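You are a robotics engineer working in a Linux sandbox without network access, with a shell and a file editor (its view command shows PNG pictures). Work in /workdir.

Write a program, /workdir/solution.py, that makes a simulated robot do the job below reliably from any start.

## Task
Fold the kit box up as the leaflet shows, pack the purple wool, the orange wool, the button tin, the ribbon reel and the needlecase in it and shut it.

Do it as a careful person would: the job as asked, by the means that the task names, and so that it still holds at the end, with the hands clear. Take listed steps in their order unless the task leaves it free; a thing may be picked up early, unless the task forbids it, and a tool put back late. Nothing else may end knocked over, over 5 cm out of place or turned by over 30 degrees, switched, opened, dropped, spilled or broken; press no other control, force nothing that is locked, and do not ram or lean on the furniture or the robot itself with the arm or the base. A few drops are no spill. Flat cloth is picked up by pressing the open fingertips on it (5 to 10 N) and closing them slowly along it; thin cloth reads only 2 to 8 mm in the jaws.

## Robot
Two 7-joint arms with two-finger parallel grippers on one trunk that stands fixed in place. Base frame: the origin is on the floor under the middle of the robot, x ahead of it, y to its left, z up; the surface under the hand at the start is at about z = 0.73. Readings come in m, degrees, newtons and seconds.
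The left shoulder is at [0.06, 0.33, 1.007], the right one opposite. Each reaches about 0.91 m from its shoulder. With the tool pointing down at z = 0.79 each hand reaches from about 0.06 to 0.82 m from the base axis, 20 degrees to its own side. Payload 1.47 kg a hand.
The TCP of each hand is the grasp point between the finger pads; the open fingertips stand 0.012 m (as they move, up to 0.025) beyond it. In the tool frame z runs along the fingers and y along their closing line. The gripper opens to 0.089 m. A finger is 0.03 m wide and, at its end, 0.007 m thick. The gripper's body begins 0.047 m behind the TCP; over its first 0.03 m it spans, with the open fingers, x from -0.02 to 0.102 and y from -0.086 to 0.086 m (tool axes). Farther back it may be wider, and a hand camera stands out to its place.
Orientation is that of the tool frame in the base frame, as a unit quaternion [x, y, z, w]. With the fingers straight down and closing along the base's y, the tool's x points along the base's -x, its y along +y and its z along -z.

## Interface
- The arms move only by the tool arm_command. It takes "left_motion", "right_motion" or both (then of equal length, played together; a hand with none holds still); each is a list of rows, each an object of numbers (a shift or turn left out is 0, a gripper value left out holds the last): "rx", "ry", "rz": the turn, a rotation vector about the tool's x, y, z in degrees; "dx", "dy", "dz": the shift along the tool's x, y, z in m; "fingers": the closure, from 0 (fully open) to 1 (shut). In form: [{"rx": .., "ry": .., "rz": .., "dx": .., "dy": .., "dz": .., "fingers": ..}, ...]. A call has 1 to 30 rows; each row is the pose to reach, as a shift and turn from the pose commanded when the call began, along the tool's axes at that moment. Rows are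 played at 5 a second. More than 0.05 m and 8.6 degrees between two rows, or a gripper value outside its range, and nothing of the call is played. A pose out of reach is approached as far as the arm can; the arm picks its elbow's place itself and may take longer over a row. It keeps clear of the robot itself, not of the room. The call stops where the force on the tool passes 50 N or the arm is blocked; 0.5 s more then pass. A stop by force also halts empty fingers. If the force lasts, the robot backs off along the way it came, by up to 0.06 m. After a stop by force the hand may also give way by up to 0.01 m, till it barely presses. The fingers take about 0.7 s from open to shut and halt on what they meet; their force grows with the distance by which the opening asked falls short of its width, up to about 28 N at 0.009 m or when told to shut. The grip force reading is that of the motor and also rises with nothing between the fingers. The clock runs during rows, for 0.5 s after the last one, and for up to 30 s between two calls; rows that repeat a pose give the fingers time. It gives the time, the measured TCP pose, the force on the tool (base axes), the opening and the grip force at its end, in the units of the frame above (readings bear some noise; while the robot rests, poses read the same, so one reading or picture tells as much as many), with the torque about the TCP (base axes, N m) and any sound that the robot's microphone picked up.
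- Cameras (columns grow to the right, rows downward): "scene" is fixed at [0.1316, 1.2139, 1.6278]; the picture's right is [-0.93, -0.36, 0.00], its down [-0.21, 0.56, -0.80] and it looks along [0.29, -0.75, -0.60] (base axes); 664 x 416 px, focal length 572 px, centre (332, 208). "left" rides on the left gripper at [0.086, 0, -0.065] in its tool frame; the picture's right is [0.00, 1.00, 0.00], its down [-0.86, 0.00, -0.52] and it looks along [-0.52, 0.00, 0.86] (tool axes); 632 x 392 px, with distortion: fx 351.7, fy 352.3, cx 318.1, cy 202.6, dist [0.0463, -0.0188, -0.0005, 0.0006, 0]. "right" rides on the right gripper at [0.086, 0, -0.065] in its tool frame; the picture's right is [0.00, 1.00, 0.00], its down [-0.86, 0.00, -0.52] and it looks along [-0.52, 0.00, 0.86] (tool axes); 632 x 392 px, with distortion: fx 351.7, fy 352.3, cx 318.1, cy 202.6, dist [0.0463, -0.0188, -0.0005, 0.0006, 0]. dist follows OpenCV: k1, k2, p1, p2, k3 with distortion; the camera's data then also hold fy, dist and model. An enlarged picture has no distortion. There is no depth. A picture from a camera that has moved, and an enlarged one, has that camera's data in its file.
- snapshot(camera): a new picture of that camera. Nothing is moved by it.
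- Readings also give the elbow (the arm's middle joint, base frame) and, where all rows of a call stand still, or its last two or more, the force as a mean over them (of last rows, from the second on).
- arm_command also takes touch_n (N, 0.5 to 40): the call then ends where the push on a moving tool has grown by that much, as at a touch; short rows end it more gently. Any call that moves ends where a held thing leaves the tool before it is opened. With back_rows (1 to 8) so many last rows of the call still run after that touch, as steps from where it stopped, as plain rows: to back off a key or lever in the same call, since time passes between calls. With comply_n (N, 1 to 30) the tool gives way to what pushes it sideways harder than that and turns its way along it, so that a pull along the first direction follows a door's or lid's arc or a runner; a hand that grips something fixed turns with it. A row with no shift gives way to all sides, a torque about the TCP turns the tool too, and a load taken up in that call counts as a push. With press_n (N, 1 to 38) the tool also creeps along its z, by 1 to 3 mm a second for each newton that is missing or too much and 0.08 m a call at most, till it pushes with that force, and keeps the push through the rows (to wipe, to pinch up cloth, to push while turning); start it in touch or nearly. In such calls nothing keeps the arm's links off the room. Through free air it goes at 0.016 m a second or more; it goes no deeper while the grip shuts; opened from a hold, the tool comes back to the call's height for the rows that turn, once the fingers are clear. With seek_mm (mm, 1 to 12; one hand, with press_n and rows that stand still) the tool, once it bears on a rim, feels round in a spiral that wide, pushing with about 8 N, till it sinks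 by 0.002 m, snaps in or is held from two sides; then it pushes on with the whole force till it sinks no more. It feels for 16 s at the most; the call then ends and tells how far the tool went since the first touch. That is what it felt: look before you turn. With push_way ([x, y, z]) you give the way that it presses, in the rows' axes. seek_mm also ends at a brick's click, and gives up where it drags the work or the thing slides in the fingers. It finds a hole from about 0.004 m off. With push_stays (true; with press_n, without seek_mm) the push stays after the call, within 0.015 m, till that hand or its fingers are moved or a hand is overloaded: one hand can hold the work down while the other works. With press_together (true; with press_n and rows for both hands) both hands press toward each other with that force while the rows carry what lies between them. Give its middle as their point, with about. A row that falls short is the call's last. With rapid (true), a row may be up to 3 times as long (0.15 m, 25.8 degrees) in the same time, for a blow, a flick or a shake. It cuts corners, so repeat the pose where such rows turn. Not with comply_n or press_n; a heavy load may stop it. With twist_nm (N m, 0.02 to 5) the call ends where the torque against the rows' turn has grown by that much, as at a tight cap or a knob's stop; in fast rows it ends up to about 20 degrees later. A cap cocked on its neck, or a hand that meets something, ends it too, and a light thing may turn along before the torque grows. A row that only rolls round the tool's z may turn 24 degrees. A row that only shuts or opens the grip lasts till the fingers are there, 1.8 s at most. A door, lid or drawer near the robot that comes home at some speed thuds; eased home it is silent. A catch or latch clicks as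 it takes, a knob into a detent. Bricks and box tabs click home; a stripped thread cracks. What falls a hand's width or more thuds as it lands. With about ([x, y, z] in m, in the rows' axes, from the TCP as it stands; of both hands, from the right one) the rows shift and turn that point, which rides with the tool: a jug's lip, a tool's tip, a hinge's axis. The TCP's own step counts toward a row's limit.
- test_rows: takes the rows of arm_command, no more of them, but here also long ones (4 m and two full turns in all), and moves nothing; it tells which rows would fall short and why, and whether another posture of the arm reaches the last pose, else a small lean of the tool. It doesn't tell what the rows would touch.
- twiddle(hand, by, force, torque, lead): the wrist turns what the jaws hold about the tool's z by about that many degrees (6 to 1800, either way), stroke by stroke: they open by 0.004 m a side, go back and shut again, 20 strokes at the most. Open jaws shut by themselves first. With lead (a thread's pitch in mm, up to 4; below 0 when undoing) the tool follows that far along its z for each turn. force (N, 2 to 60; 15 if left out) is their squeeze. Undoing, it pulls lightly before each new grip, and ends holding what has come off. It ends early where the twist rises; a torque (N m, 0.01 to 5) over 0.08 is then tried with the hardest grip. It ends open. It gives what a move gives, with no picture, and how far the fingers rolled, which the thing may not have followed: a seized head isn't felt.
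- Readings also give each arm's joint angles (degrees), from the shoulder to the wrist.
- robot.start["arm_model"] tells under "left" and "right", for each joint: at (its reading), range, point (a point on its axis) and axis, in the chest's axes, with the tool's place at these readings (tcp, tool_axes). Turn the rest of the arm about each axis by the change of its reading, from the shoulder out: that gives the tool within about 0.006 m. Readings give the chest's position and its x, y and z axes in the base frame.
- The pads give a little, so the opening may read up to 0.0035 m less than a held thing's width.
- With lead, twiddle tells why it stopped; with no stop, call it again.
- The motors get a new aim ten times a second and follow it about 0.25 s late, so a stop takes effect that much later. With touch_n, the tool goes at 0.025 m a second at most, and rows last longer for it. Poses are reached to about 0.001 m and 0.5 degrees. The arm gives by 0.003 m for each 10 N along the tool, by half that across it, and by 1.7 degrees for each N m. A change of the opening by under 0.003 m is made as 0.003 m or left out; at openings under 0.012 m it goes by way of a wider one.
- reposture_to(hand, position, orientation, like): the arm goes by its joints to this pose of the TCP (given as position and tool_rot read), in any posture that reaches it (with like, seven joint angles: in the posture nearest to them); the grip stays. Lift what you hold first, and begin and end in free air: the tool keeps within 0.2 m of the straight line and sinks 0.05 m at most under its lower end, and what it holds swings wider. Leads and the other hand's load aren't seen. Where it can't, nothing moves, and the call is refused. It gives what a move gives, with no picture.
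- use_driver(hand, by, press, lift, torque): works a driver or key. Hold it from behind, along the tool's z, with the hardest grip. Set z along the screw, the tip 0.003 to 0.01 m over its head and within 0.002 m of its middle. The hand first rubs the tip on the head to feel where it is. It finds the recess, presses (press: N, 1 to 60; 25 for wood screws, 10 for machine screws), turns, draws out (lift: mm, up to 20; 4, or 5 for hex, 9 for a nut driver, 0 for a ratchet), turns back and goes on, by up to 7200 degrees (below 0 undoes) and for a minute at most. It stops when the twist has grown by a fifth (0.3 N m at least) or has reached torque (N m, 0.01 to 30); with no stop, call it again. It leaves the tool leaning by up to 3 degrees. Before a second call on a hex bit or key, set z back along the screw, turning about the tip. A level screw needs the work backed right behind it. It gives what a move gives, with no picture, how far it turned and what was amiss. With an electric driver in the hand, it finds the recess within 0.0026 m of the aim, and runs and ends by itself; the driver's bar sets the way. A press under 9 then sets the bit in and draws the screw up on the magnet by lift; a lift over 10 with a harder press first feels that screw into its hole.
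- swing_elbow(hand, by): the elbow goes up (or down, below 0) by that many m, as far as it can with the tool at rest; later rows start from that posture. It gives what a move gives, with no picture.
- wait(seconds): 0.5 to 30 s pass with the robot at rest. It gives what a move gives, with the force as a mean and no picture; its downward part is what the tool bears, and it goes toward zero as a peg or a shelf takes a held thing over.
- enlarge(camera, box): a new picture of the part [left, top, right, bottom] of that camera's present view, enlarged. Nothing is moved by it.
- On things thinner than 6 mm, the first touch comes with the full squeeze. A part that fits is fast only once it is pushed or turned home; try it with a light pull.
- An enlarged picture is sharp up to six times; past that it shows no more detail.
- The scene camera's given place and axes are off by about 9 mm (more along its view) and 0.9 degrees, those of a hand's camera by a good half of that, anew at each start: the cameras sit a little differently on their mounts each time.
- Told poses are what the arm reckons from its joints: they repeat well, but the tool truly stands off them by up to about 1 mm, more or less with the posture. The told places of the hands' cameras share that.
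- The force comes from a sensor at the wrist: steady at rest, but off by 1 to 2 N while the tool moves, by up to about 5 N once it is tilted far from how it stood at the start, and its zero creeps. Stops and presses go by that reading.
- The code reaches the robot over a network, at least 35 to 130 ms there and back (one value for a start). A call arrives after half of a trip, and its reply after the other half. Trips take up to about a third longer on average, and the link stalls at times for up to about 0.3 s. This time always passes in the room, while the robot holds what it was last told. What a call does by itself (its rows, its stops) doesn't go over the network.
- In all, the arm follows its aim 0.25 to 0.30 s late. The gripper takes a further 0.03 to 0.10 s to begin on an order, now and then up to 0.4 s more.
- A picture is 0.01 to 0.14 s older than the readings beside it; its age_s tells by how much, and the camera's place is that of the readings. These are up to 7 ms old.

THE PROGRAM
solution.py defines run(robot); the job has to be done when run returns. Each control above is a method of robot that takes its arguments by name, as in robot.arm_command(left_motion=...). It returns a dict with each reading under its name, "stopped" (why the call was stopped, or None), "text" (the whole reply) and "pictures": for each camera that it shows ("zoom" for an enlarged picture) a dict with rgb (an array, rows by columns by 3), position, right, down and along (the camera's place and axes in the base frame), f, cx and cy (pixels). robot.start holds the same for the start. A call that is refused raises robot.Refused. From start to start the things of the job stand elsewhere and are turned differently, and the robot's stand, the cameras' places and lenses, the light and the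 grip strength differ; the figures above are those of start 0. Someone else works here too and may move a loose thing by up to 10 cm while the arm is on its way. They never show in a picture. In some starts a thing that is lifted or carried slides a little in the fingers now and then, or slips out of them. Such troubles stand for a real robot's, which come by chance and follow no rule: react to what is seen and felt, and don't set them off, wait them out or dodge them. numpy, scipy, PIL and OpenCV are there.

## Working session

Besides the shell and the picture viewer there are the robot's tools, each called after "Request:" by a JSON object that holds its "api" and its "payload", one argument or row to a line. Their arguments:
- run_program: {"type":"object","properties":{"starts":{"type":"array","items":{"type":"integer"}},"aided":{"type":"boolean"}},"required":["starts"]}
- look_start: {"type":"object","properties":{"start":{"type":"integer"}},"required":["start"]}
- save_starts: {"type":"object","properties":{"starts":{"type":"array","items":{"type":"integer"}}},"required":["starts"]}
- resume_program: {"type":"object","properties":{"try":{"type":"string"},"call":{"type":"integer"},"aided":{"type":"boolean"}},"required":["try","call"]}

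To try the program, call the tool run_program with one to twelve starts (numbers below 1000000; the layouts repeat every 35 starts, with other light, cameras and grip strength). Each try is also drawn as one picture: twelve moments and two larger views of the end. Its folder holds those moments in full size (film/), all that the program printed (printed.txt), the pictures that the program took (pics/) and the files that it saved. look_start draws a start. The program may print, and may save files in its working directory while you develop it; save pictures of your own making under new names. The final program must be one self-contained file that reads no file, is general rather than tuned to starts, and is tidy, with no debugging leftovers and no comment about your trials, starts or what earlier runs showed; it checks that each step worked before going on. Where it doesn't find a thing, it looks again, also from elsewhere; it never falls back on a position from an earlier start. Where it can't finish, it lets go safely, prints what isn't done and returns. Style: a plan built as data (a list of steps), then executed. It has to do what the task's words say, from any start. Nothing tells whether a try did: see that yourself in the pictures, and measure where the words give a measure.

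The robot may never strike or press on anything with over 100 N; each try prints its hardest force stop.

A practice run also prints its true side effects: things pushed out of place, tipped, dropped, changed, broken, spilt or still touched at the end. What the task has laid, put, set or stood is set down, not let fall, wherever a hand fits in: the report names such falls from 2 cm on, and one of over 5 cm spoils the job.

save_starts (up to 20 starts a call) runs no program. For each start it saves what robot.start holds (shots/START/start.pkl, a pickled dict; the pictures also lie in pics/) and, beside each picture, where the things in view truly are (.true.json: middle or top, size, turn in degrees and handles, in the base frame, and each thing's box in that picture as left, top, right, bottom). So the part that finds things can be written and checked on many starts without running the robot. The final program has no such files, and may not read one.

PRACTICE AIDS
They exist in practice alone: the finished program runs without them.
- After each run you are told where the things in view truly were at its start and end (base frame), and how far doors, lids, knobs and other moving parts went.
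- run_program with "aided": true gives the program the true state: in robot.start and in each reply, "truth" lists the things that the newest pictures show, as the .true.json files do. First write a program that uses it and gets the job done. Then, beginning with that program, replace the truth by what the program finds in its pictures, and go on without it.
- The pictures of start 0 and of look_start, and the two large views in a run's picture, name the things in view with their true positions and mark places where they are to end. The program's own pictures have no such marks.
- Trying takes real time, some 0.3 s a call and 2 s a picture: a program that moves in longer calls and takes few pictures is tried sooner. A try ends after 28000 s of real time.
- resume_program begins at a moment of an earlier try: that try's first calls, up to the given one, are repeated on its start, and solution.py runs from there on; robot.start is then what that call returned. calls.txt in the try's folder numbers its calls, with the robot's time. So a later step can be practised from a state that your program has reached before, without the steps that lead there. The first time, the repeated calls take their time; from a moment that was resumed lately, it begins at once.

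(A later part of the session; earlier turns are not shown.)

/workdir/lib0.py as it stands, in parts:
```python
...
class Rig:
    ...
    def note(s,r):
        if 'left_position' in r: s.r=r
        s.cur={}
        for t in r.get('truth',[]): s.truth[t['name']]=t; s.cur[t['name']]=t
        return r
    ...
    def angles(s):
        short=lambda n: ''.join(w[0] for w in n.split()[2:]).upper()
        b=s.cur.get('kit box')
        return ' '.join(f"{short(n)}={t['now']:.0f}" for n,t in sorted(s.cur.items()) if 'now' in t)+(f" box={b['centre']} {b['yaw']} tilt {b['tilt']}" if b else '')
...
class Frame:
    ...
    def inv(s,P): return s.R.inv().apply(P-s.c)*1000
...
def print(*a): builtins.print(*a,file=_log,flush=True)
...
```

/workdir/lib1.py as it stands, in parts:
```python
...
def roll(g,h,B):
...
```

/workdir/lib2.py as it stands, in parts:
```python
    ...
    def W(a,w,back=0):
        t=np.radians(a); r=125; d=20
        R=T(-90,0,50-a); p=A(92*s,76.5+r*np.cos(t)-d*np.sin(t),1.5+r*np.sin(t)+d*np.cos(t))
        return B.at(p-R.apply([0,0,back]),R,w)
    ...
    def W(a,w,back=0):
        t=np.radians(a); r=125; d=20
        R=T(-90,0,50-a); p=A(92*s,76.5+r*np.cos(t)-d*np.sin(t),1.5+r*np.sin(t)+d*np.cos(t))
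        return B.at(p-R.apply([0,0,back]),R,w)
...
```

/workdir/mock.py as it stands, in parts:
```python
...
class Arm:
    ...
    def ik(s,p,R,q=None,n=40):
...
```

View /workdir/pics/m.png

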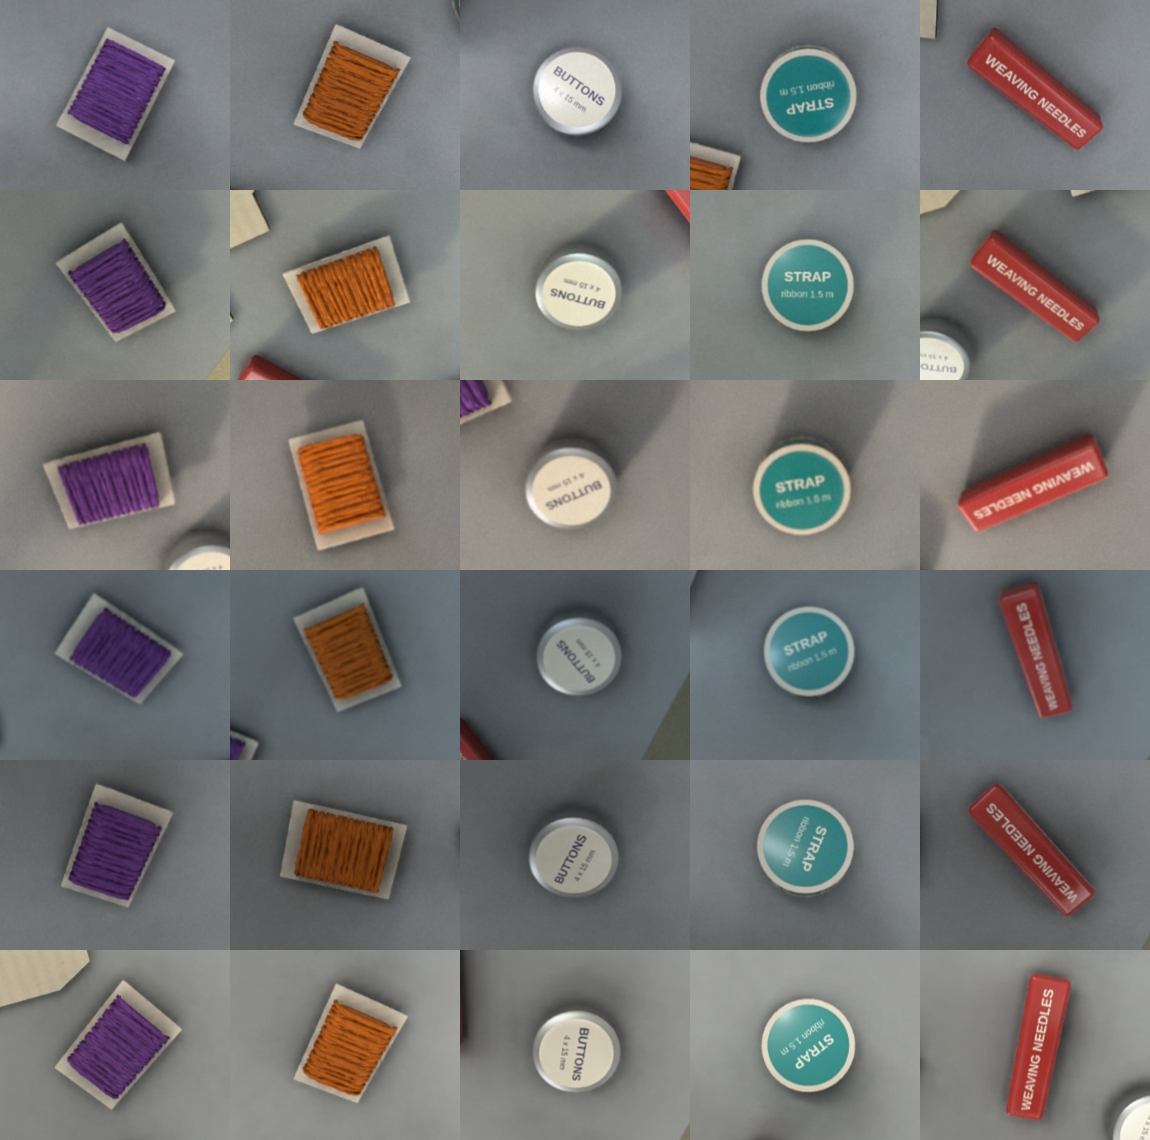

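```bash
mkdir -p /workdir/src && cd /workdir && cat > src/1_model.py <<'EOF'
"""Folds the kit box, packs the five things into it and shuts it.

Lengths are in mm and angles in degrees.  The box frame has its origin on the table under the
middle of the box's base; u runs along the front wall, v from the front wall to the lid, z up.
"""
import itertools

import cv2
import numpy as np
from scipy.optimize import least_squares
from scipy.spatial.transform import Rotation

TABLE = 730.0
CARD = 3.0
HANDS = ('left', 'right')
SHOULDER = {'left': np.array([60.0, 330.0, 1007.0]), 'right': np.array([60.0, -330.0, 1007.0])}
UP = np.array([0.0, 0.0, 1.0])


class Trouble(Exception):
    """A step did not work out."""


def vec(*values):
    return np.array(values, float)


def sin(angle):
    return np.sin(np.radians(angle))


def cos(angle):
    return np.cos(np.radians(angle))


def bearing(d):
    return float(np.degrees(np.arctan2(d[1], d[0])))


def wrap(angle, span=360.0):
    return (angle + span / 2) % span - span / 2


def spin(angle):
    return Rotation.from_euler('z', angle, degrees=True)


class Frame:
    """A place and a heading on the table."""

    def __init__(self, x, y, yaw):
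        self.origin, self.yaw, self.rot = vec(x, y, TABLE), float(yaw), spin(yaw)

    def out(self, local):
        return self.origin + self.rot.apply(np.array(local, float))

    def into(self, world):
        return self.rot.inv().apply(world - self.origin)

    def toward(self, other, share):
        x, y, _ = self.origin + (other.origin - self.origin) * share
        return Frame(x, y, self.yaw + (other.yaw - self.yaw) * share)

    def near(self, other, reach, turn):
        return np.linalg.norm(self.origin - other.origin) < reach and abs(wrap(self.yaw - other.yaw)) < turn


# ---------------------------------------------------------------- the box and the things

def both_sides(half):
    return half + [(-u, v) for u, v in half[::-1]]


# name: (parent, point on the crease, way out from the crease, outline on the flat blank)
PANELS = {
    'base': (None, (0, 0), (0, 0), both_sides([(96.5, -76.5), (96.5, 76.5)])),
    'front': ('base', (0, -76.5), (0, -1), both_sides([(98, -76.5), (98, -125.7)])),
    'top': ('front', (0, -125.7), (0, -1), both_sides([(93, -125.7), (93, -132.4)])),
    'inner': ('top', (0, -132.4), (0, -1), both_sides(
        [(93, -132.4), (93, -178.5), (70, -178.5), (69, -181.5), (37, -181.5), (36, -178.5)])),
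    'back': ('base', (0, 76.5), (0, 1), both_sides([(98, 76.5), (98, 125.6)])),
    'lid': ('back', (0, 125.6), (0, 1), both_sides([(92, 125.6), (92, 268.7)])),
    'flap': ('lid', (0, 268.7), (0, 1), both_sides([(86.5, 268.7), (75, 309)])),
}
for _s in (1, -1):
    PANELS['side', _s] = ('base', (96.5 * _s, 0), (_s, 0), [
        (_s * u, v) for u, v in ((96.5, -73.3), (145, -73.3), (145, 73.3), (96.5, 73.3))])
    PANELS['wing', _s] = ('lid', (92 * _s, 222), (_s, 0), [
        (_s * u, v) for u, v in ((92, 132), (100, 134), (107, 139), (116, 149), (124, 161), (133, 177),
                                 (133, 246), (92, 262))])
    for _e in (1, -1):
        PANELS['ear', _s, _e] = (('side', _s), (120 * _s, 73.3 * _e), (0, _e), [
            (_s * u, _e * v) for u, v in ((99.5, 73.3), (143.3, 73.3), (143.3, 110), (133, 131), (99.5, 131))])


def folded(name, points, folds):
    """Where points of a panel of the flat blank lie once the creases stand at the given angles."""
    points = np.array(points, float)
    while name != 'base':
        parent, crease, way, _ = PANELS[name]
        if folds.get(name):
            pivot = vec(*crease, CARD / 2)
            turn = Rotation.from_rotvec(vec(way[1], -way[0], 0) * folds[name], degrees=True)
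            points = pivot + turn.apply(points - pivot)
        name = parent
    return points


def faces(name, folds):
    return [folded(name, [(u, v, z) for u, v in PANELS[name][3]], folds) for z in (0, CARD)]
EOF
cat > src/2_vision.py <<'EOF'


# ---------------------------------------------------------------- seeing

class Shot:
    """A hand camera's picture without distortion; mount is that camera's shift and turn off its told place."""

    def __init__(self, picture, mount):
        self.lens = np.array([[picture['f'], 0, picture['cx']],
                              [0, picture.get('fy', picture['f']), picture['cy']], [0, 0, 1]], float)
        rgb = np.asarray(picture['rgb'], np.float32)
        self.rgb = cv2.undistort(rgb, self.lens, np.array(picture.get('dist', [0] * 5), float))
        self.position = np.array(picture['position']) * 1000
        self.axes = np.array([picture['right'], picture['down'], picture['along']], float).T
        self.mount = mount
        grey = self.rgb.mean(2)
        self.lit = cv2.erode(np.uint8(grey > 0.45 * np.median(grey)), np.ones((3, 3))).astype(np.float32)
        logs = np.log(self.rgb + 6)
        self.warmth = logs[..., 0] - logs[..., 2]
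        self.cardness = self.warmth + LUM * np.log(grey + 6)

    def project(self, points):
        axes = self.axes @ Rotation.from_rotvec(self.mount[3:], degrees=True).as_matrix()
        seen = (points - self.position - self.axes @ self.mount[:3]) @ axes @ self.lens.T
        return seen[..., :2] / np.maximum(seen[..., 2:], 1.0)

    def sample(self, image, pixels):
        pixels = pixels.astype(np.float32)
        return cv2.remap(image, pixels[..., 0], pixels[..., 1], cv2.INTER_LINEAR)

    def silhouette(self, frame, folds, scale=1):
        mask = np.zeros(np.multiply(self.lit.shape, scale), np.uint8)
        for name in PANELS:
            corners = (self.project(frame.out(np.vstack(faces(name, folds)))) + 0.5) * scale - 0.5
            hull = cv2.convexHull(np.int32(np.clip(corners, -2e4, 2e4) * 16))
            cv2.fillConvexPoly(mask, hull, 1, shift=4)
        return mask


LUM = 0.3


def grid(middle, half, pitch, height):
    """Points of a level square; rows run along y and columns along x."""
    steps = np.arange(-half, half + pitch / 2, pitch)
    x, y = np.meshgrid(middle[0] + steps, middle[1] + steps)
    return np.stack([x, y, np.full_like(x, TABLE + height)], -1)


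def outline(shot, frame, folds, names=PANELS):
    """Points of the box (box frame) that lie on its silhouette, and the silhouette's normals there."""
    mask = shot.silhouette(frame, folds, 4).astype(np.float32)
    points, normals = [], []
    for name in names:
        for face in faces(name, folds):
            for a, b in zip(face, np.roll(face, -1, 0)):
                count = int(np.linalg.norm(b - a) / 5)
                along = np.diff(shot.project(frame.out([a, b])), axis=0)[0]
                if count >= 2 and np.linalg.norm(along) > 4:
                    normal = vec(along[1], -along[0]) / np.linalg.norm(along)
                    for side in (1, -1):
                        points.append(np.linspace(a, b, count + 2)[1:-1])
                        normals.append(np.tile(side * normal, (count, 1)))
    points, normals = np.vstack(points), np.vstack(normals)
    probes = shot.project(frame.out(points))[:, None] + normals[:, None] * vec(-1, 0.6, 2, 4, 7)[:, None]
    covered = shot.sample(mask, (probes + 0.5) * 4 - 0.5) > 0.5
    keep = covered[:, 0] & ~covered[:, 1:].any(1)
    return points[keep], normals[keep]


def edges(shot, pixels, normals, reach):
    """Seeks the step from card to table along each normal; gives its offset in pixels and its height."""
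    steps = np.arange(-reach - 2, reach + 2.1, 0.5)
    line = pixels[:, None] + normals[:, None] * steps[:, None]
    across = normals[:, None, ::-1] * (1, -1)
    profile = sum(shot.sample(shot.cardness, line + k * across) for k in (-2, -1, 0, 1, 2)) / 5
    drop = cv2.filter2D(profile, -1, vec(1, 2, 2, 1.5, 0, -1.5, -2, -2, -1)[None] / 6.5)
    lit = cv2.erode(shot.sample(shot.lit, line), np.ones((1, 9))) > 0.99
    best = np.argmax((drop * lit * (1 - 0.4 * (steps / reach) ** 2))[:, 4:-4], 1) + 4
    before, peak, after = (drop[np.arange(len(best)), best + k] for k in (-1, 0, 1))
    nudge = np.clip((after - before) / np.maximum(2 * (2 * peak - before - after), 1e-6), -1, 1)
    return steps[best] + 0.5 * nudge, peak * lit[np.arange(len(best)), best]


def fit(shots, frame, folds, mounts=(), reaches=(12, 6, 3, 3)):
    """Fits the box's place, and the given camera mounts, to the box's edges in the pictures.

    Gives the place and the length of edge that agrees with it."""
    spread = np.tile([5, 5, 5, 0.6, 0.6, 0.6], len(mounts))
    guess = np.concatenate([frame.origin[:2], [frame.yaw], *mounts])

    def adopt(values):
        for k, mount in enumerate(mounts):
            mount[:] = values[3 + 6 * k:9 + 6 * k]
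        return Frame(*values[:3])

    def misses(values):
        place = adopt(values)
        gaps = [((shot.project(place.out(p)) - q) * n).sum(1) for shot, p, q, n in matches]
        return np.concatenate([*gaps, values[3:] / spread, (values[:3] - guess[:3]) / 20])

    for reach in reaches:
        matches = []
        for shot in shots:
            points, normals = outline(shot, frame, folds)
            if len(points):
                pixels = shot.project(frame.out(points))
                offset, height = edges(shot, pixels, normals, reach)
                good = height > max(0.05, 0.35 * np.percentile(height, 80))
                if good.any():
                    matches.append((shot, points[good], (pixels + normals * offset[:, None])[good], normals[good]))
        guess = least_squares(misses, guess, loss='cauchy', f_scale=reach / 5).x
        frame = adopt(guess)
    return frame, 5 * int((np.abs(misses(guess)[:-3 - len(spread) or None]) < 1.2).sum())


def search(shot, frame, folds, reach, turns):
    """The place within reach of frame, turned by one of turns, where the box's silhouette fits best."""
    pitch, half = 4, 360
    pixels = shot.project(grid(frame.origin, half + reach, pitch, 0))
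    seen = shot.sample(shot.lit, pixels) > 0.99
    warmth = shot.sample(cv2.blur(shot.warmth, (3, 3)), pixels)
    slope = [np.clip(cv2.Sobel(warmth, cv2.CV_32F, *d) / 4, -0.12, 0.12) * cv2.erode(np.uint8(seen), np.ones((3, 3)))
             for d in ((1, 0), (0, 1))]
    corners = [np.vstack(faces(name, folds)) for name in PANELS]
    eye = shot.position - frame.origin
    best = (-np.inf, frame)
    for turn in turns:
        mask = np.zeros((2 * half // pitch + 1,) * 2, np.float32)
        for points in corners:
            points = spin(frame.yaw + turn).apply(points)
            shadow = (eye + (points - eye) * (eye[2] / np.maximum(eye[2] - points[:, 2:], 20)))[:, :2]
            cv2.fillConvexPoly(mask, cv2.convexHull(np.int32((shadow + half) / pitch * 16)), 1.0, shift=4)
        mask = cv2.GaussianBlur(mask, (0, 0), 1.0)
        score = sum(cv2.matchTemplate(image, cv2.Sobel(mask, cv2.CV_32F, *d), cv2.TM_CCORR)
                    for image, d in zip(slope, ((1, 0), (0, 1))))
        _, top, _, (column, row) = cv2.minMaxLoc(score)
        if top > best[0]:
            best = (top, Frame(*(frame.origin[:2] + vec(column, row) * pitch - reach), frame.yaw + turn))
    return best[1]
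EOF
cat > vt.py <<'EOF'
import glob,json,sys,time,numpy as np,cv2
for f in ('src/1_model.py','src/2_vision.py'): exec(open('/workdir/'+f).read())
from lay import truth as truth0
def load(f,mount):
    p=json.load(open(f[:-3]+'json')); p['rgb']=cv2.imread(f)[...,::-1]; return Shot(p,mount)
CEN={'':(0,0),'front wall':(0,-101.1),'wall top':(0,-129),'inner wall':(0,-156.6),'back wall':(0,101),'lid':(0,197),'lid flap':(0,289),'left side':(-120.8,0),'right side':(120.8,0),'left front ear':(-121.4,-102),'right front ear':(121.4,-102),'left back ear':(-121.4,102),'right back ear':(121.4,102)}
def tframe(L):
    P=[];Q=[]
    for t in L:
        k=t['name'][8:]
        if t['name'].startswith('kit box') and k in CEN and abs(t.get('now',0))<2: P.append(CEN[k]);Q.append(t['centre'][:2])
    P=np.array(P);Q=np.array(Q)*1000;p=(P-P.mean(0))@[1,1j];q=(Q-Q.mean(0))@[1,1j];a=np.angle((q*p.conj()).sum(),deg=True)
    return Frame(*(Q.mean(0)-spin(a).apply([*P.mean(0),0])[:2]),a)
err=lambda F,G: np.round([*G.into(F.origin)[:2],wrap(F.yaw-G.yaw)],1)
def draw(shot,F,folds):
    im=cv2.resize(shot.rgb[...,::-1].clip(0,255).astype(np.uint8),None,fx=2,fy=2); p,n=outline(shot,F,folds)
    for q in shot.project(F.out(p)): cv2.circle(im,np.int32((q+0.5)*2).tolist(),1,(0,0,255),-1)
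    return im
if __name__=='__main__':
  for LUM in map(float,sys.argv[1:]):
    print('LUM',LUM)
    for d in sorted(glob.glob('runs/047_*')):
        s=int(d.split('start')[1]); L=sorted(glob.glob(d+'/pics/*_left.png'))[1:]; R=sorted(glob.glob(d+'/pics/*_right.png'))[1:]
        m={h:np.zeros(6) for h in HANDS}; t=time.time()
        a=load(L[0],m['left']); F=search(a,Frame(540,220,0),{},200,range(0,360,4)); F,n=fit([a],F,{}); G=tframe(truth0(s).values())
        o=f'{s:2d} first {err(F,G)} {n} {time.time()-t:.1f}s'
        if len(R)>=8:
            G=tframe(json.load(open(d+'/truth_c.json'))+json.load(open(d+'/truth_d.json'))); t=time.time()
            S=[load(f,m['left']) for f in L[-3:]]+[load(f,m['right']) for f in R[-2:]]
            F,n=fit(S,Frame(*(G.origin[:2]+3),G.yaw+1),{},list(m.values()))
            o+=f' | cal {err(F,G)} {n} {time.time()-t:.1f}s single '+' '.join(str(err(fit([x],F,{})[0],G)) for x in S[::2])+f" {np.round(m['left'],1)}"
        print(o)
EOF
grep -ho '"model": "[a-z]*"' shots/*/pics/*.json | sort | uniq -c; python3 vt.py 0 0.5
```

```text
     70 "model": "radial"
LUM 0.0
 0 first [ 4.9  0.4 -0.4] 790 0.5s | cal [-0.1 -1.6  0.3] 4550 0.5s single [-0.2 -1.5  0.2] [-0.  -1.6  0.3] [-0.2 -1.7  0.3] [-0.7  2.3  9.1 -0.2  0.3 -0.6]
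15 first [ 4.4 -0.7 -0.3] 1450 0.5s | cal [ 0.7 -1.9  0. ] 4360 0.4s single [ 0.7 -1.4 -0. ] [ 0.8 -1.8  0.1] [ 0.5 -2.3  0.1] [-4.1  1.5 -4.5 -0.2  0.3 -0.4]
29 first [ 4.1  3.1 -0.3] 1085 0.5s | cal [ 0.9 -1.   0.5] 4155 0.4s single [ 0.9 -0.9  0.5] [ 0.9 -0.8  0.5] [ 0.9 -2.7  0.4] [-0.4  1.6  3.6  0.   0.7 -0.7]
 3 first [ 2.2  3.  -0.2] 1510 0.4s | cal [ 0.5 -0.9  1.2] 4415 0.4s single [ 0.4 -0.6  1.2] [ 0.6 -0.5  1.3] [ 0.4 -1.3  1.2] [ 3.9 -1.4 -3.2  0.   0.3 -1.4]
30 first [7.5 3.9 0.2] 1065 0.5s | cal [ 1.8 -2.3  0.8] 4080 0.5s single [ 1.6 -2.2  0.8] [ 1.8 -2.5  0.7] [ 1.  -2.6  0.8] [ 0.5  0.2  0.8 -0.6  0.9 -0.3]
 5 first [ 0.6  6.3 -0.4] 975 0.5s
 6 first [ 4.1  1.6 -0.1] 1455 0.5s | cal [-1.2 -1.7 -0.5] 4595 0.4s single [-1.1 -1.7 -0.4] [-1.2 -1.7 -0.5] [-1.2 -1.5 -0.5] [ 2.6 -1.4  1.4  0.4 -0.   0.4]
 9 first [-3.  -1.1 -0.1] 870 0.4s | cal [-0.6 -1.7  0.6] 4240 0.4s single [-0.7 -2.   0.6] [-0.7 -1.8  0.6] [-0.6 -1.8  0.7] [-7.9 -0.8  1.4  0.1  0.9 -0.7]
LUM 0.5
 0 first [ 4.6  0.7 -0.4] 790 0.4s | cal [-0.2 -1.5  0.1] 4495 0.4s single [-0.3 -1.4  0.1] [-0.1 -1.5  0.2] [-0.3 -1.7  0.2] [-0.9  2.3  8.7 -0.2  0.3 -0.5]
15 first [ 5.1 -0.9 -0.2] 1065 0.5s | cal [ 0.8 -1.9 -0. ] 4365 0.4s single [ 0.7 -1.5 -0.1] [ 0.9 -1.7  0. ] [ 0.6 -2.1  0. ] [-4.3  1.3 -5.3 -0.2  0.3 -0.4]
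29 first [ 4.7  2.7 -0.3] 1105 0.4s | cal [ 1.2 -1.1  0.8] 4195 0.4s single [ 1.2 -1.   0.8] [ 1.2 -0.6  0.8] [ 1.2 -2.5  0.7] [-1.   1.4  2.9 -0.   0.8 -1. ]
 3 first [ 2.3  3.  -0.2] 1380 0.5s | cal [ 0.4 -0.7  1.1] 4535 0.4s single [ 0.3 -0.5  1. ] [ 0.5 -0.7  1.1] [ 0.3 -1.1  1. ] [ 4.  -1.7 -4.1 -0.   0.2 -1.3]
30 first [8.1 5.9 0.3] 990 0.5s | cal [ 1.6 -2.1  0.7] 4160 0.4s single [ 1.5 -2.   0.7] [ 1.7 -2.6  0.6] [ 1.3 -2.5  0.7] [ 0.5  0.3  0.2 -0.6  0.9 -0.2]
 5 first [-0.2  5.2 -0.3] 1330 0.4s
 6 first [ 3.7  1.6 -0. ] 1640 0.4s | cal [-1.3 -1.6 -0.6] 4640 0.4s single [-1.2 -1.5 -0.5] [-1.3 -1.7 -0.6] [-1.3 -1.4 -0.6] [ 2.7 -1.6  0.7  0.4 -0.1  0.5]
 9 first [-2.2 -0.6 -0.2] 1310 0.5s | cal [-0.3 -1.6  1. ] 4365 0.4s single [-0.3 -1.9  1. ] [-0.4 -1.9  1. ] [-0.2 -1.6  1. ] [-8.1 -1.2  0.2 -0.   1.  -1. ]
```

```bash
cd /workdir && cat > vt2.py <<'EOF'
exec(open('vt.py').read().split("if __name__")[0])
LUM=0.3
acc=[];W=[]
for d in sorted(glob.glob('runs/047_*')):
    L=sorted(glob.glob(d+'/pics/*_left.png'))[1:]; R=sorted(glob.glob(d+'/pics/*_right.png'))[1:]
    if len(R)<8: continue
    m={h:np.zeros(6) for h in HANDS}
    G=tframe(json.load(open(d+'/truth_c.json'))+json.load(open(d+'/truth_d.json')))
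    for f in L[-3:]+R[-2:]:
        mm=np.zeros(6); s=load(f,mm); F,n=fit([s],G,{},[mm])
        u,v=np.meshgrid(np.arange(-160,160,0.25),np.arange(325,-195,-0.25))
        q=s.project(F.out(np.stack([u,v,u*0+3],-1).reshape(-1,3))).reshape(*u.shape,2)
        g=s.sample(s.rgb.mean(2),q); w=s.sample(s.lit,q); c=np.median(g[(abs(u)<80)&(abs(v)<60)])
        w=cv2.blur(w,(31,31))>0.7
        acc.append(g/c*w); W.append(w)
im=np.sum(acc,0)/np.maximum(np.sum(W,0),1); im=(im+im[:,::-1])/2
im=cv2.cvtColor(np.uint8(np.clip((im-0.4)*380,0,255)),8)
for n in PANELS:
    P=np.array(PANELS[n][3]); 
    if P[:,0].max()>0:
        for u,v in P: cv2.circle(im,(int((u+160)*4),int((325-v)*4)),2,(0,0,255),-1)
im=im[:,640+100:]
cv2.imwrite('pics/m.png',np.hstack([im[:700],im[690:1390],im[1380:2080]]))
EOF
python3 vt2.py
```

```text
(no output)
```

View /workdir/pics/m.png

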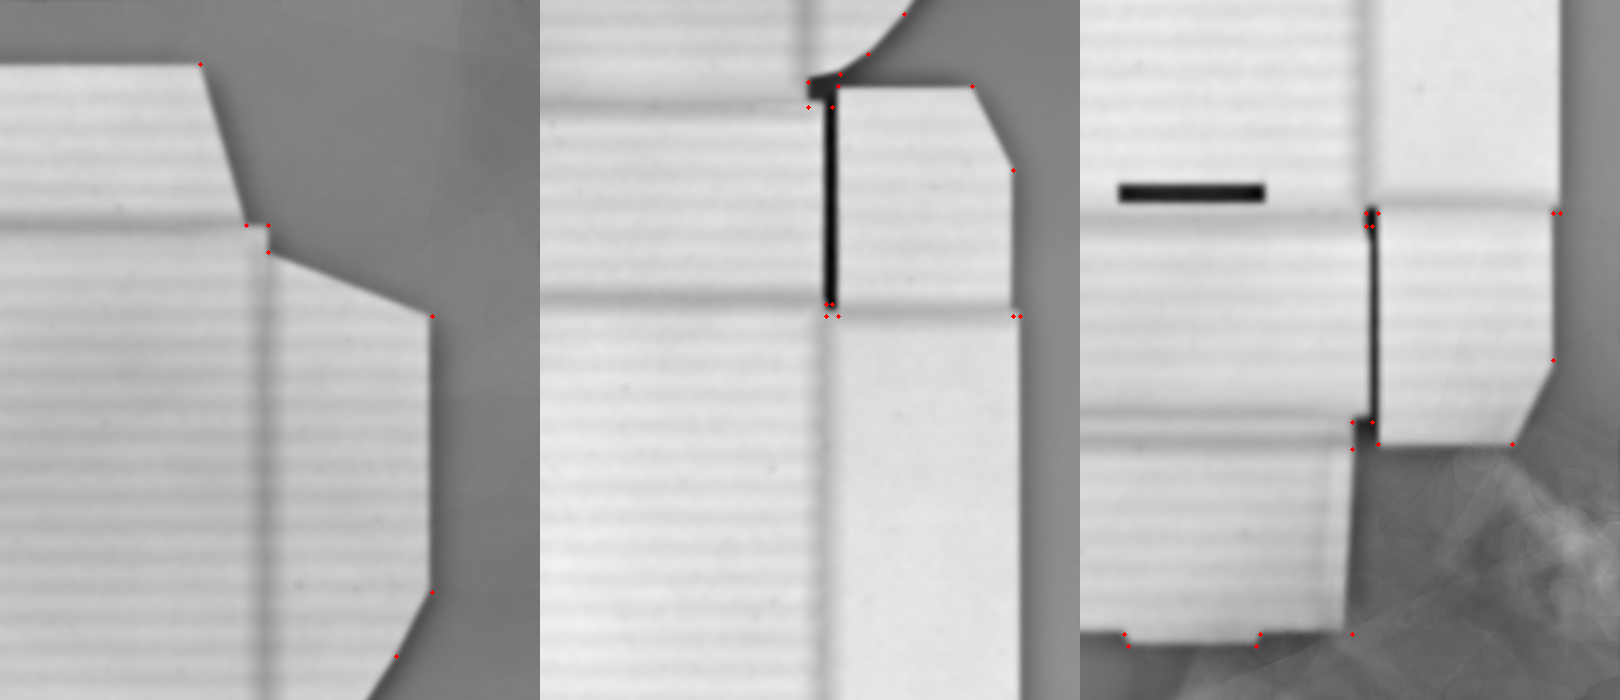

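```bash
cd /workdir && cat > vt2.py <<'EOF'
exec(open('vt.py').read().split("if __name__")[0])
LUM=0.3
def run():
  rows=[]
  for d in sorted(glob.glob('runs/047_*')):
    L=sorted(glob.glob(d+'/pics/*_left.png'))[1:]; R=sorted(glob.glob(d+'/pics/*_right.png'))[1:]
    if len(R)<8: continue
    m={h:np.zeros(6) for h in HANDS}
    G=tframe(json.load(open(d+'/truth_c.json'))+json.load(open(d+'/truth_d.json')))
    S=[load(f,m['left']) for f in L[-3:]]+[load(f,m['right']) for f in R[-2:]]
    F,n=fit(S,G,{},list(m.values()))
    F0=Frame(*F.origin[:2],F.yaw); off=G.into(F.origin)
    for s in S:
        p,n=outline(s,F,{}); q=s.project(F.out(p)); o,h=edges(s,q,n,4); good=h>0.4*np.percentile(h,80)
        J=np.stack([(s.project(F.out(p+e))-q) for e in np.eye(3)[:2]],-1); g=np.einsum('ni,nij->nj',n,J); k=np.linalg.norm(g,axis=1); g/=k[:,None]
        rows+=[(abs(a[0]),a[1],b[0]*np.sign(a[0]),b[1],c+b@off[:2],c) for a,b,c in zip(p[good],g[good],(o/k)[good])]
  r=np.array(rows); key=np.round(np.c_[r[:,0]/30,r[:,1]/25,r[:,2]*2,r[:,3]*2]).astype(int)
  for k in sorted(set(map(tuple,key)),key=lambda k:(k[1],k[0])):
    x=r[(key==k).all(1)]
    if len(x)>100: print(np.round(x[:,:2].mean(0)),np.round(x[:,2:4].mean(0),1),'%.1f'%np.median(x[:,4]),end=' | ')
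run()
EOF
python3 vt2.py
```

```text
[  55. -182.] [-0. -1.] 1.1 | [  93. -150.] [1. 0.] -0.3 | [ 117. -131.] [ 0. -1.] 2.2 | [ 138. -120.] [ 0.9 -0.4] 1.5 | [143. -98.] [ 1. -0.] -0.0 | [144. -75.] [1. 0.] 0.0 | [145. -48.] [ 1. -0.] 0.0 | [145. -24.] [1. 0.] 0.1 | [145.  -0.] [ 1. -0.] 0.1 | [145.  24.] [ 1. -0.] 0.0 | [145.  49.] [ 1. -0.] -0.0 | [144.  76.] [1. 0.] -0.1 | [143.  98.] [ 1. -0.] -0.1 | [119. 131.] [-0.  1.] -1.8 | [138. 120.] [0.9 0.4] -0.5 | [111. 144.] [ 0.7 -0.7] 1.2 | [120. 155.] [ 0.8 -0.6] 1.1 | [128. 169.] [ 0.9 -0.5] 0.4 | [133. 201.] [ 1. -0.] -0.3 | [133. 226.] [ 1. -0.] -0.4 | [117. 252.] [0.4 0.9] -1.1 | [ 83. 280.] [1.  0.3] 0.1 | [ 29. 309.] [0. 1.] -1.5 | [ 58. 309.] [0. 1.] -1.6 | 
```

```bash
cd /workdir && ls runs/039_start8; for r in 035 036 037 038 039 040; do echo "--- $r"; cut -c1-110 runs/${r}_start8/log.txt | sed 's/ tilt 0//' | head -32; done 2>/dev/null | grep -v "^rise\|^table" | head -120
```

```text
calls.txt
film
film.png
joints.txt
log.txt
pics
printed.txt
solution.py
--- 035
== s_sides
[27] edge: L 10.1,-1.8,-0.1 R -2.4,0.7,35.0 BW=0 FW=0 IW=0 LBE=0 LFE=0 LS=0 L=-0 RBE=0 RFE=0 RLW=0 RS=1 WT=0 [
[29] lift1: L 10.4,-1.8,-1.3 R -2.8,0.6,35.7 RS=16 
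[31] down: L 2.0,0.2,3.0 R -2.3,1.1,34.6 RS=0 
[32] edge2: L 9.1,-1.9,0.1 R -2.5,0.6,35.1 RS=1 
[36] lifted: L 7.6,0.0,5.2 R -2.6,0.8,34.9 RS=59 
[40] arc: L 10.3,-0.1,13.9 R -5.7,0.5,36.1 RBE=-6 RFE=-6 RS=138 
[46] pressed: L 15.8,0.3,19.2 R -5.8,0.4,35.8 RBE=-77 RFE=-77 RS=160 [0.422, 0.096, 0.731] 17.0
[48] released: L - R -2.9,0.6,35.0 RBE=-39 RFE=-39 RS=91 
[54] edge: L -9.9,1.0,5.1 R -2.6,0.8,34.6 LLW=0 
[55] lift1: L -10.9,-0.2,-1.1 R -2.1,1.1,34.5 LS=11 [0.422, 0.096, 0.731] 16.0
[57] down: L -1.8,0.2,5.3 R -2.3,0.9,34.8 LS=0 
[59] edge2: L -8.8,0.4,5.5 R -2.0,0.8,34.5  
[63] lifted: L -11.3,2.3,10.5 R -1.2,0.9,34.1 LS=58 [0.423, 0.096, 0.731] 16.0
[67] arc: L -16.1,5.4,20.3 R 3.5,1.6,34.5 LBE=-14 LFE=-14 LS=142 
[72] pressed: L -17.3,4.1,19.7 R 4.7,2.0,33.8 LBE=-73 LFE=-73 LS=160 
[75] released: L - R -1.3,0.2,35.8 LBE=-35 LFE=-35 LS=90 
== s_ears
[81] hold: L -2.4,1.1,26.5 R -0.7,0.3,35.1  
[86] ear start: L -0.9,-0.8,29.7 R -  
[89] ear a: L -0.9,-0.7,30.1 R - RFE=44 RS=90 
[94] ear c: L -0.8,-0.7,29.7 R -0.9,-0.0,0.2 RFE=150 RS=87 
[97] ear off: L -0.5,-0.6,29.1 R - RFE=85 RS=86 
[100] ear start: L -1.1,-0.9,29.7 R -0.4,0.2,0.2  
[102] ear a: L -0.7,-0.9,29.2 R -0.7,-0.3,-0.3 LFE=44 
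[108] ear c: L -0.8,-0.8,29.6 R - LFE=151 LS=86 
[110] ear off: L -0.8,-0.7,30.1 R -0.6,0.2,-0.2 LFE=86 
== s_front
--- 036
== s_roll
[126] 90: L -0.8,-0.4,29.9 R 0.2,-1.6,-0.3 BW=0 FW=87 IW=6 LBE=-35 LFE=89 LS=86 L=-0 RBE=-39 RFE=89 RS=86 WT=7
[128] pre 45: L -0.5,-0.5,29.7 R -0.9,-4.9,1.4 FW=91 IW=13 LFE=93 RFE=93 WT=34 
[129] pre 75: L -0.7,-0.5,29.7 R -0.6,-3.4,3.4 IW=12 LFE=95 RFE=95 WT=62 
[132] pre off: L -0.6,0.1,29.6 R -0.4,0.3,0.1 FW=48 IW=2 LFE=86 RFE=85 WT=29 
[133] roll start: L -0.2,0.8,29.7 R -  
[137] roll 70: L 0.2,0.5,29.5 R -0.9,-2.2,2.5 FW=91 IW=10 LFE=94 RFE=94 WT=60 
[138] roll 90 50.7/49.5 1.5: L 0.4,0.5,29.3 R -0.7,-3.9,3.7 IW=13 LFE=96 LS=87 RFE=96 RS=87 WT=73 
[140] roll 110 45.5/44.2 3.1: L 0.4,0.6,29.1 R -2.9,-5.8,8.3 IW=19 LS=88 RS=88 WT=82 
[141] roll 130 38.5/36.4 4.3: L 0.5,0.7,29.1 R -3.0,-6.2,9.3 IW=21 LFE=93 LS=90 RFE=93 RS=90 WT=98 
[142] roll 150 28.9/26.4 5.7: L 0.4,0.6,29.1 R -2.1,-5.4,10.8 IW=42 RFE=92 
[144] roll 165 21.5/17.7 7.9: L 0.6,0.7,29.1 R -2.0,-4.5,10.0 FW=90 IW=58 LFE=92 
[146] squeeze 21.5 25.8: L 0.7,0.6,28.8 R -4.3,-2.5,17.1 LFE=90 RFE=90 
[]
[148] roll off: L 0.2,0.8,29.4 R - FW=52 IW=31 LFE=88 RFE=88 WT=56 
--- 037
== s_t
[146] now: L 0.7,0.6,28.8 R -4.3,-2.5,17.1 BW=0 FW=90 IW=58 LBE=-35 LFE=90 LS=90 RBE=-39 RFE=90 RS=90 WT=98 [0
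[147] up 3 21.1 26.3: L 0.5,0.7,29.1 R -1.5,-1.0,11.4 IW=59 
[]
[148] up 6 21.1 25.7: L 0.3,0.8,29.4 R 1.2,-0.6,5.7  
[]
[149] up 9 20.7 24.9: L 0.0,0.8,29.7 R 4.0,0.7,0.2 FW=89 IW=61 WT=97 
[]
[150] up 12 20.0 23.6: L -0.4,0.7,30.1 R 4.6,1.1,0.1 IW=62 [0.423, 0.097, 0.732] 16.0
[]
--- 038
== s_t
[146] a 32.6 4.7 tip [ -1.5 -62.1   2.8] []: L 0.6,0.7,29.0 R -4.3,-3.5,12.1 BW=0 FW=90 IW=54 LBE=-35 LFE=90 L
[147] b 28.1 14.1 tip [ -1.6 -64.3   2.9] []: L 0.6,0.7,28.9 R -3.8,-4.7,13.0 FW=89 IW=60 
[149] c 24.4 23.4 tip [ -1.4 -66.    3.6] []: L 0.6,0.8,29.0 R -3.4,-4.3,12.4 IW=71 WT=90 
[152] d 18.9 19.9 tip [ -1.3 -68.7   3.8] []: L 0.4,0.8,29.3 R -0.4,-1.9,6.2 IW=91 WT=78 
[153] e 9.2 21.4 tip [ -1.4 -73.6   3.9] []: L 0.2,0.9,29.5 R 1.2,-2.6,1.1 FW=90 IW=108 WT=72 
--- 039
== s_t
[155] a 13.3 3.2 tip [ -1.2 -72.1   2.5] ['heard: click, click']: L 0.4,0.9,29.3 R -1.0,-3.3,7.9 BW=0 FW=90 IW
STOP stopped in row 3 (right hand): the held thing left
[157] b 11.5 0.1 tip [  0.2 -72.3  24.6] []: L -0.6,1.3,29.9 R -0.0,-0.5,0.0  
[159] c 9.6 27.5 tip [  0.5 -73.1  25.1] []: L -0.4,1.3,30.0 R 0.1,-0.7,1.9 IW=100 WT=81 
[161] d 9.6 27.8 tip [  0.6 -72.9  24.9] []: L 0.2,1.2,29.2 R -9.2,-5.2,20.7  
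[162] e 9.6 27.6 tip [  1.3 -73.   22.6] []: L 0.9,1.0,28.4 R -13.9,-8.1,33.4 IW=99 
[164] f 30.3 0.0 tip [  0.  -72.8  11.4] []: L -0.4,1.4,29.9 R - IW=98 
[166] g 0.0 22.9 tip [  0.1 -72.9  65.3] []: L -0.3,1.4,29.8 R -  
[169] h 0.0 21.8 tip [  0.1 -71.4  51.9] []: L 0.6,1.2,28.7 R -10.0,-3.9,21.9 IW=91 WT=88 
time_s: 168.9
left_position: [0.4099, 0.1416, 0.7604]
left_tool_rot: [0.587, 0.782, -0.127, 0.17]
left_contact_force: [0.1, 1.3, 28.8]
left_mean force: [0.23, 1.27, 28.73]
left_still pressing with: 30
left_moment: [0.18, 0.04, 0.01]
left_opening: 0.0
left_finger_force: 21.9
left_joint angles: [-84.6, -26.0, 110.9, 147.3, 89.5, 39.9, 57.4]
left_elbow: [0.0951, 0.1812, 1.2621]
right_position: [0.4428, 0.0283, 0.8061]
right_tool_rot: [0.99, 0.142, 0.0, -0.002]
right_contact_force: [-8.5, -6.6, 22.0]
right_mean force: [-8.51, -6.54, 21.86]
right_moment: [-0.14, 0.13, -0.01]
right_opening: 0.0
right_finger_force: 21.8
right_joint angles: [47.3, 23.0, -4.6, 115.2, 3.1, 41.8, 24.6]
right_elbow: [0.1729, -0.213, 1.256]
right joints allow a turn about the tool's z of: [190.0, -240.0]
chest position: [-0.0009, -0.0003, 1.0069]
--- 040
== s_backears
[173] grip: L -0.2,1.4,29.8 R -0.1,-0.1,0.8 BW=0 FW=90 IW=92 LBE=-35 LLW=0 LS=90 L=-0 RBE=-39 RS=90 WT=89 [0.4
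[178] moved: L - R -  [0.491, 0.08, 0.732] -5.0
[182] ear start: L 0.2,-0.4,1.0 R -0.6,-0.3,0.1 RLW=0 
[184] ear a: L 1.1,0.3,-0.1 R -1.2,-0.3,0.2 LF=0 RBE=45 [0.49, 0.08, 0.732] -5.0
[190] ear c: L - R - LBE=-35 RBE=150 [0.491, 0.08, 0.732] -5.0
[192] ear off: L - R - RBE=85 
[195] ear start: L - R - LLW=0 
[197] ear a: L -0.3,0.3,-0.2 R 0.1,-0.5,0.1 LBE=43 
[203] ear c: L 0.9,0.2,-0.1 R -0.9,-0.1,0.0 LBE=154 
[205] ear off: L -0.1,-0.4,-0.2 R - LBE=87 
== s_wings
[217] hold: L - R -3.1,-2.9,24.9 LF=0 RLW=0 [0.493, 0.081, 0.731] -5.0
[222] edge: L 11.0,0.1,0.2 R -0.8,-0.2,33.9 RLW=4 [0.493, 0.081, 0.732] -5.0
[226] lifted: L 7.4,0.1,4.3 R -0.8,-0.1,33.5 IW=91 RLW=61 
[229] arc: L 6.9,-0.1,7.6 R -2.3,-1.2,33.3 RLW=151 
[232] released: L - R -0.9,-0.2,33.7 RLW=77 
[237] edge: L -5.9,0.1,8.4 R -0.5,0.3,33.3  
[242] lifted: L - R -0.8,0.1,33.4  
[244] arc: L -8.8,0.1,4.9 R 1.8,1.1,34.1  
[247] released: L - R -1.7,-1.2,35.1  
== s_flap
[255] edge: L -0.3,8.1,3.8 R -2.0,-1.4,35.4 LF=1 
```

```bash
cd /workdir && for r in 038 039; do sed -n '/^def s_t(/,$p' runs/${r}_start8/solution.py; done; grep -n "STAGES=\|^def s_front" -A2 runs/035_start8/solution.py | tail -8; grep -h -i "test_rows" runs/*/calls.txt | head -2; grep -h -i "row.*short\|reaches" runs/*/printed.txt runs/*/log.txt | cut -c1-330 | head -4
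```

```text
def s_t(g):
    B=trueframe(g); h='right'
    def st(tag,r): g.say(f'{tag} {g.r[h+"_opening"]*1000:.1f} {g.r[h+"_finger_force"]} tip {np.round(tip(g,B,h),1)} {snd(r)}',B)
    g.sync(h); g.w[h]=0.0177
    st('a',g.go(right=[B.at((0,-64,20),T(0),30),B.at((0,-63.5,3),T(0),31)],step=0.004,hold=2))
    st('b',g.go(right=B.at((0,-65,3),T(0),22),step=0.003,hold=3))
    st('c',g.go(right=B.at((0,-67,4),T(0),0),step=0.003,hold=4))
    st('d',g.go(right=B.at((0,-70,7),T(0),0),step=0.003,hold=3))
    st('e',g.go(right=B.at((0,-73,10),T(0),0),step=0.003,hold=3))
    g.snap('left')
STAGES=[s_t]; FROM=0
def s_t(g):
    B=trueframe(g); h='right'
    def st(tag,r): g.say(f'{tag} {g.r[h+"_opening"]*1000:.1f} {g.r[h+"_finger_force"]} tip {np.round(tip(g,B,h),1)} {snd(r)}',B)
    g.cmd[h]=B.at((0,-73,10),T(0),0)[:2]; g.w[h]=0
    st('a',g.go(right=[B.at((0,-72.5,5),T(0),12)],step=0.004,hold=3))
    st('b',g.go(right=[B.at((0,-72.5,24),T(0),12)],step=0.006,hold=1))
    st('c',g.go(right=B.at((0,-73,24),T(0),0),step=0.003,hold=3))
    st('d',g.go(right=B.at((0,-73,14),T(0),0),step=0.003,hold=1))
    st('e',g.go(right=B.at((0,-73,6),T(0),0),step=0.003,hold=1))
    st('f',g.go(right=[B.at((0,-73,12),T(0),0),B.at((0,-73,12),T(0),30)],hold=2))
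    g.snap('left')
    st('g',g.go(right=[B.at((0,-73,65),T(0),30),B.at((0,-73,65),T(0),0)],hold=2))
    r=g.go(right=[B.at((0,-73,40),T(0),0)],step=0.003,hold=2); st('h',r); print(r['text'][:900])
    st('i',g.go(right=[B.at((0,-73,90),T(0),0)],hold=2))
    g.snap('left')
STAGES=[s_t]; FROM=0
284:def s_front(g):
285-    B=trueframe(g); C=Crease(B,(0,-76.5),(0,-1),102,0)
286-    lift(g,'right',C,4.5,65,16); g.snap('right')
--
288:STAGES=[s_hold,s_sides,s_ears,s_front]; FROM=1
18 18.8 s test_rows
SHORT left 0.0341 ['left hand out of reach, approached as far as the arm can: row 11 (row 11: joint 7 at its end (1 is at the shoulder); short by 0.015 m and 5.0 degrees)']
SHORT right 0.0284 ['left hand out of reach, approached as far as the arm can: row 11 (row 11: joint 7 at its end (1 is at the shoulder); short by 0.015 m and 5.0 degrees)']
SHORT left 0.1291 ['left hand out of reach, approached as far as the arm can: row 1 (row 1: joint 7 at its end (1 is at the shoulder); short by 0.025 m and 2.0 degrees)']
SHORT right 0.0805 ['left hand out of reach, approached as far as the arm can: row 1 (row 1: joint 7 at its end (1 is at the shoulder); short by 0.025 m and 2.0 degrees)']
```

```bash
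cd /workdir && cat > /tmp/reach.py <<'EOF'
import sys; sys.path.insert(0,'/workdir')
from mock import *
a=Arm('right'); print(np.round(a.P,3))
DOWN=Rot.from_quat([0,1,0,0])
for lean in (0,15,30,45,55):
    o=[]
    for daz in (0,30,60,90,180):
        R=(Rot.from_euler('z',20+daz,degrees=True)*Rot.from_euler('y',-lean,degrees=True)*Rot.from_euler('z',180,degrees=True)*DOWN).as_matrix()
        q=a.q0.copy(); best=0
        for d in np.arange(0.5,0.95,0.005):
            p=np.array([0.06+d*np.cos(np.radians(20)),-0.33+d*np.sin(np.radians(20)),0.73+0.004+0.026*np.cos(np.radians(lean))+0.015*np.sin(np.radians(lean))])
            q,e=a.ik(p,R,q,150)
            if e<5e-4: best=d; w=np.linalg.norm(p-R[:,2]*0.28-[0.06,-0.33,1.007])
            elif best: break
        o.append(f'{best*1000:.0f}({w*1000:.0f})' if best else '-')
    print(lean,o)
EOF
python3 /tmp/reach.py
```

```text
[[ 0.06  -0.33   1.007]
 [ 0.06  -0.33   1.007]
 [ 0.072 -0.503  1.243]
 [ 0.118 -0.481  1.257]
 [ 0.402 -0.275  1.238]
 [ 0.402 -0.275  1.238]
 [ 0.457 -0.223  1.141]]
0 ['695(696)', '695(696)', '695(696)', '695(696)', '695(696)']
15 ['755(683)', '755(694)', '735(702)', '700(704)', '625(698)']
30 ['675(535)', '800(682)', '760(701)', '700(714)', '560(700)']
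45 ['735(539)', '835(672)', '780(704)', '695(724)', '505(704)']
55 ['770(547)', '695(517)', '785(704)', '685(727)', '-']
```

```bash
cd /workdir && python3 - <<'EOF'
from mock import *
a=Arm('right'); z=a.R[:,2]; d=a.t-a.P[5]; print(d@z,np.linalg.norm(d-(d@z)*z),np.linalg.norm(a.P[3]-a.P[0]),np.linalg.norm(a.P[5]-a.P[3]),np.degrees(a.lim))
L=d@z*1000
for lean in (0,15,30,40,50,60):
    o=[]
    for daz in (0,30,50):
        l=np.radians(lean); b=np.radians(daz); zz=np.array([np.sin(l)*np.cos(b),np.sin(l)*np.sin(b),-np.cos(l)])
        best=0
        for r in range(500,950):
            C=np.array([r,0,3+26*np.cos(l)+15*np.sin(l)-277])-zz*L; h=C@zz; rho=np.sqrt(C@C-h*h)
            if np.hypot(rho-76,h)<643: best=r
        o.append(best)
    print(lean,o)
import pickle
for s in (0,5,30): 
    S=pickle.load(open(f'shots/{s}/start.pkl','rb')); print(S['arm_model']['right']['point'][0],S['chest position'],[k for k in S if 'turn' in k])
EOF
```

```text
0.24681559055798705 0.07600364634352849 0.2976928114684666 0.3511315423028811 [[-175.  175.]
 [-116.  118.]
 [-175.  175.]
 [  -3.  181.]
 [-175.  175.]
 [ -95.  178.]
 [-175.  175.]]
0 [718, 718, 718]
15 [779, 771, 757]
30 [828, 813, 787]
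40 [851, 834, 801]
50 [864, 848, 811]
60 [865, 855, 816]
[0.06, -0.33, 0.0] [0.0, -0.0, 1.007] []
[0.06, -0.33, 0.0] [0.0001, 0.0001, 1.007] []
[0.06, -0.33, 0.0] [0.0003, 0.0, 1.0071] []
```

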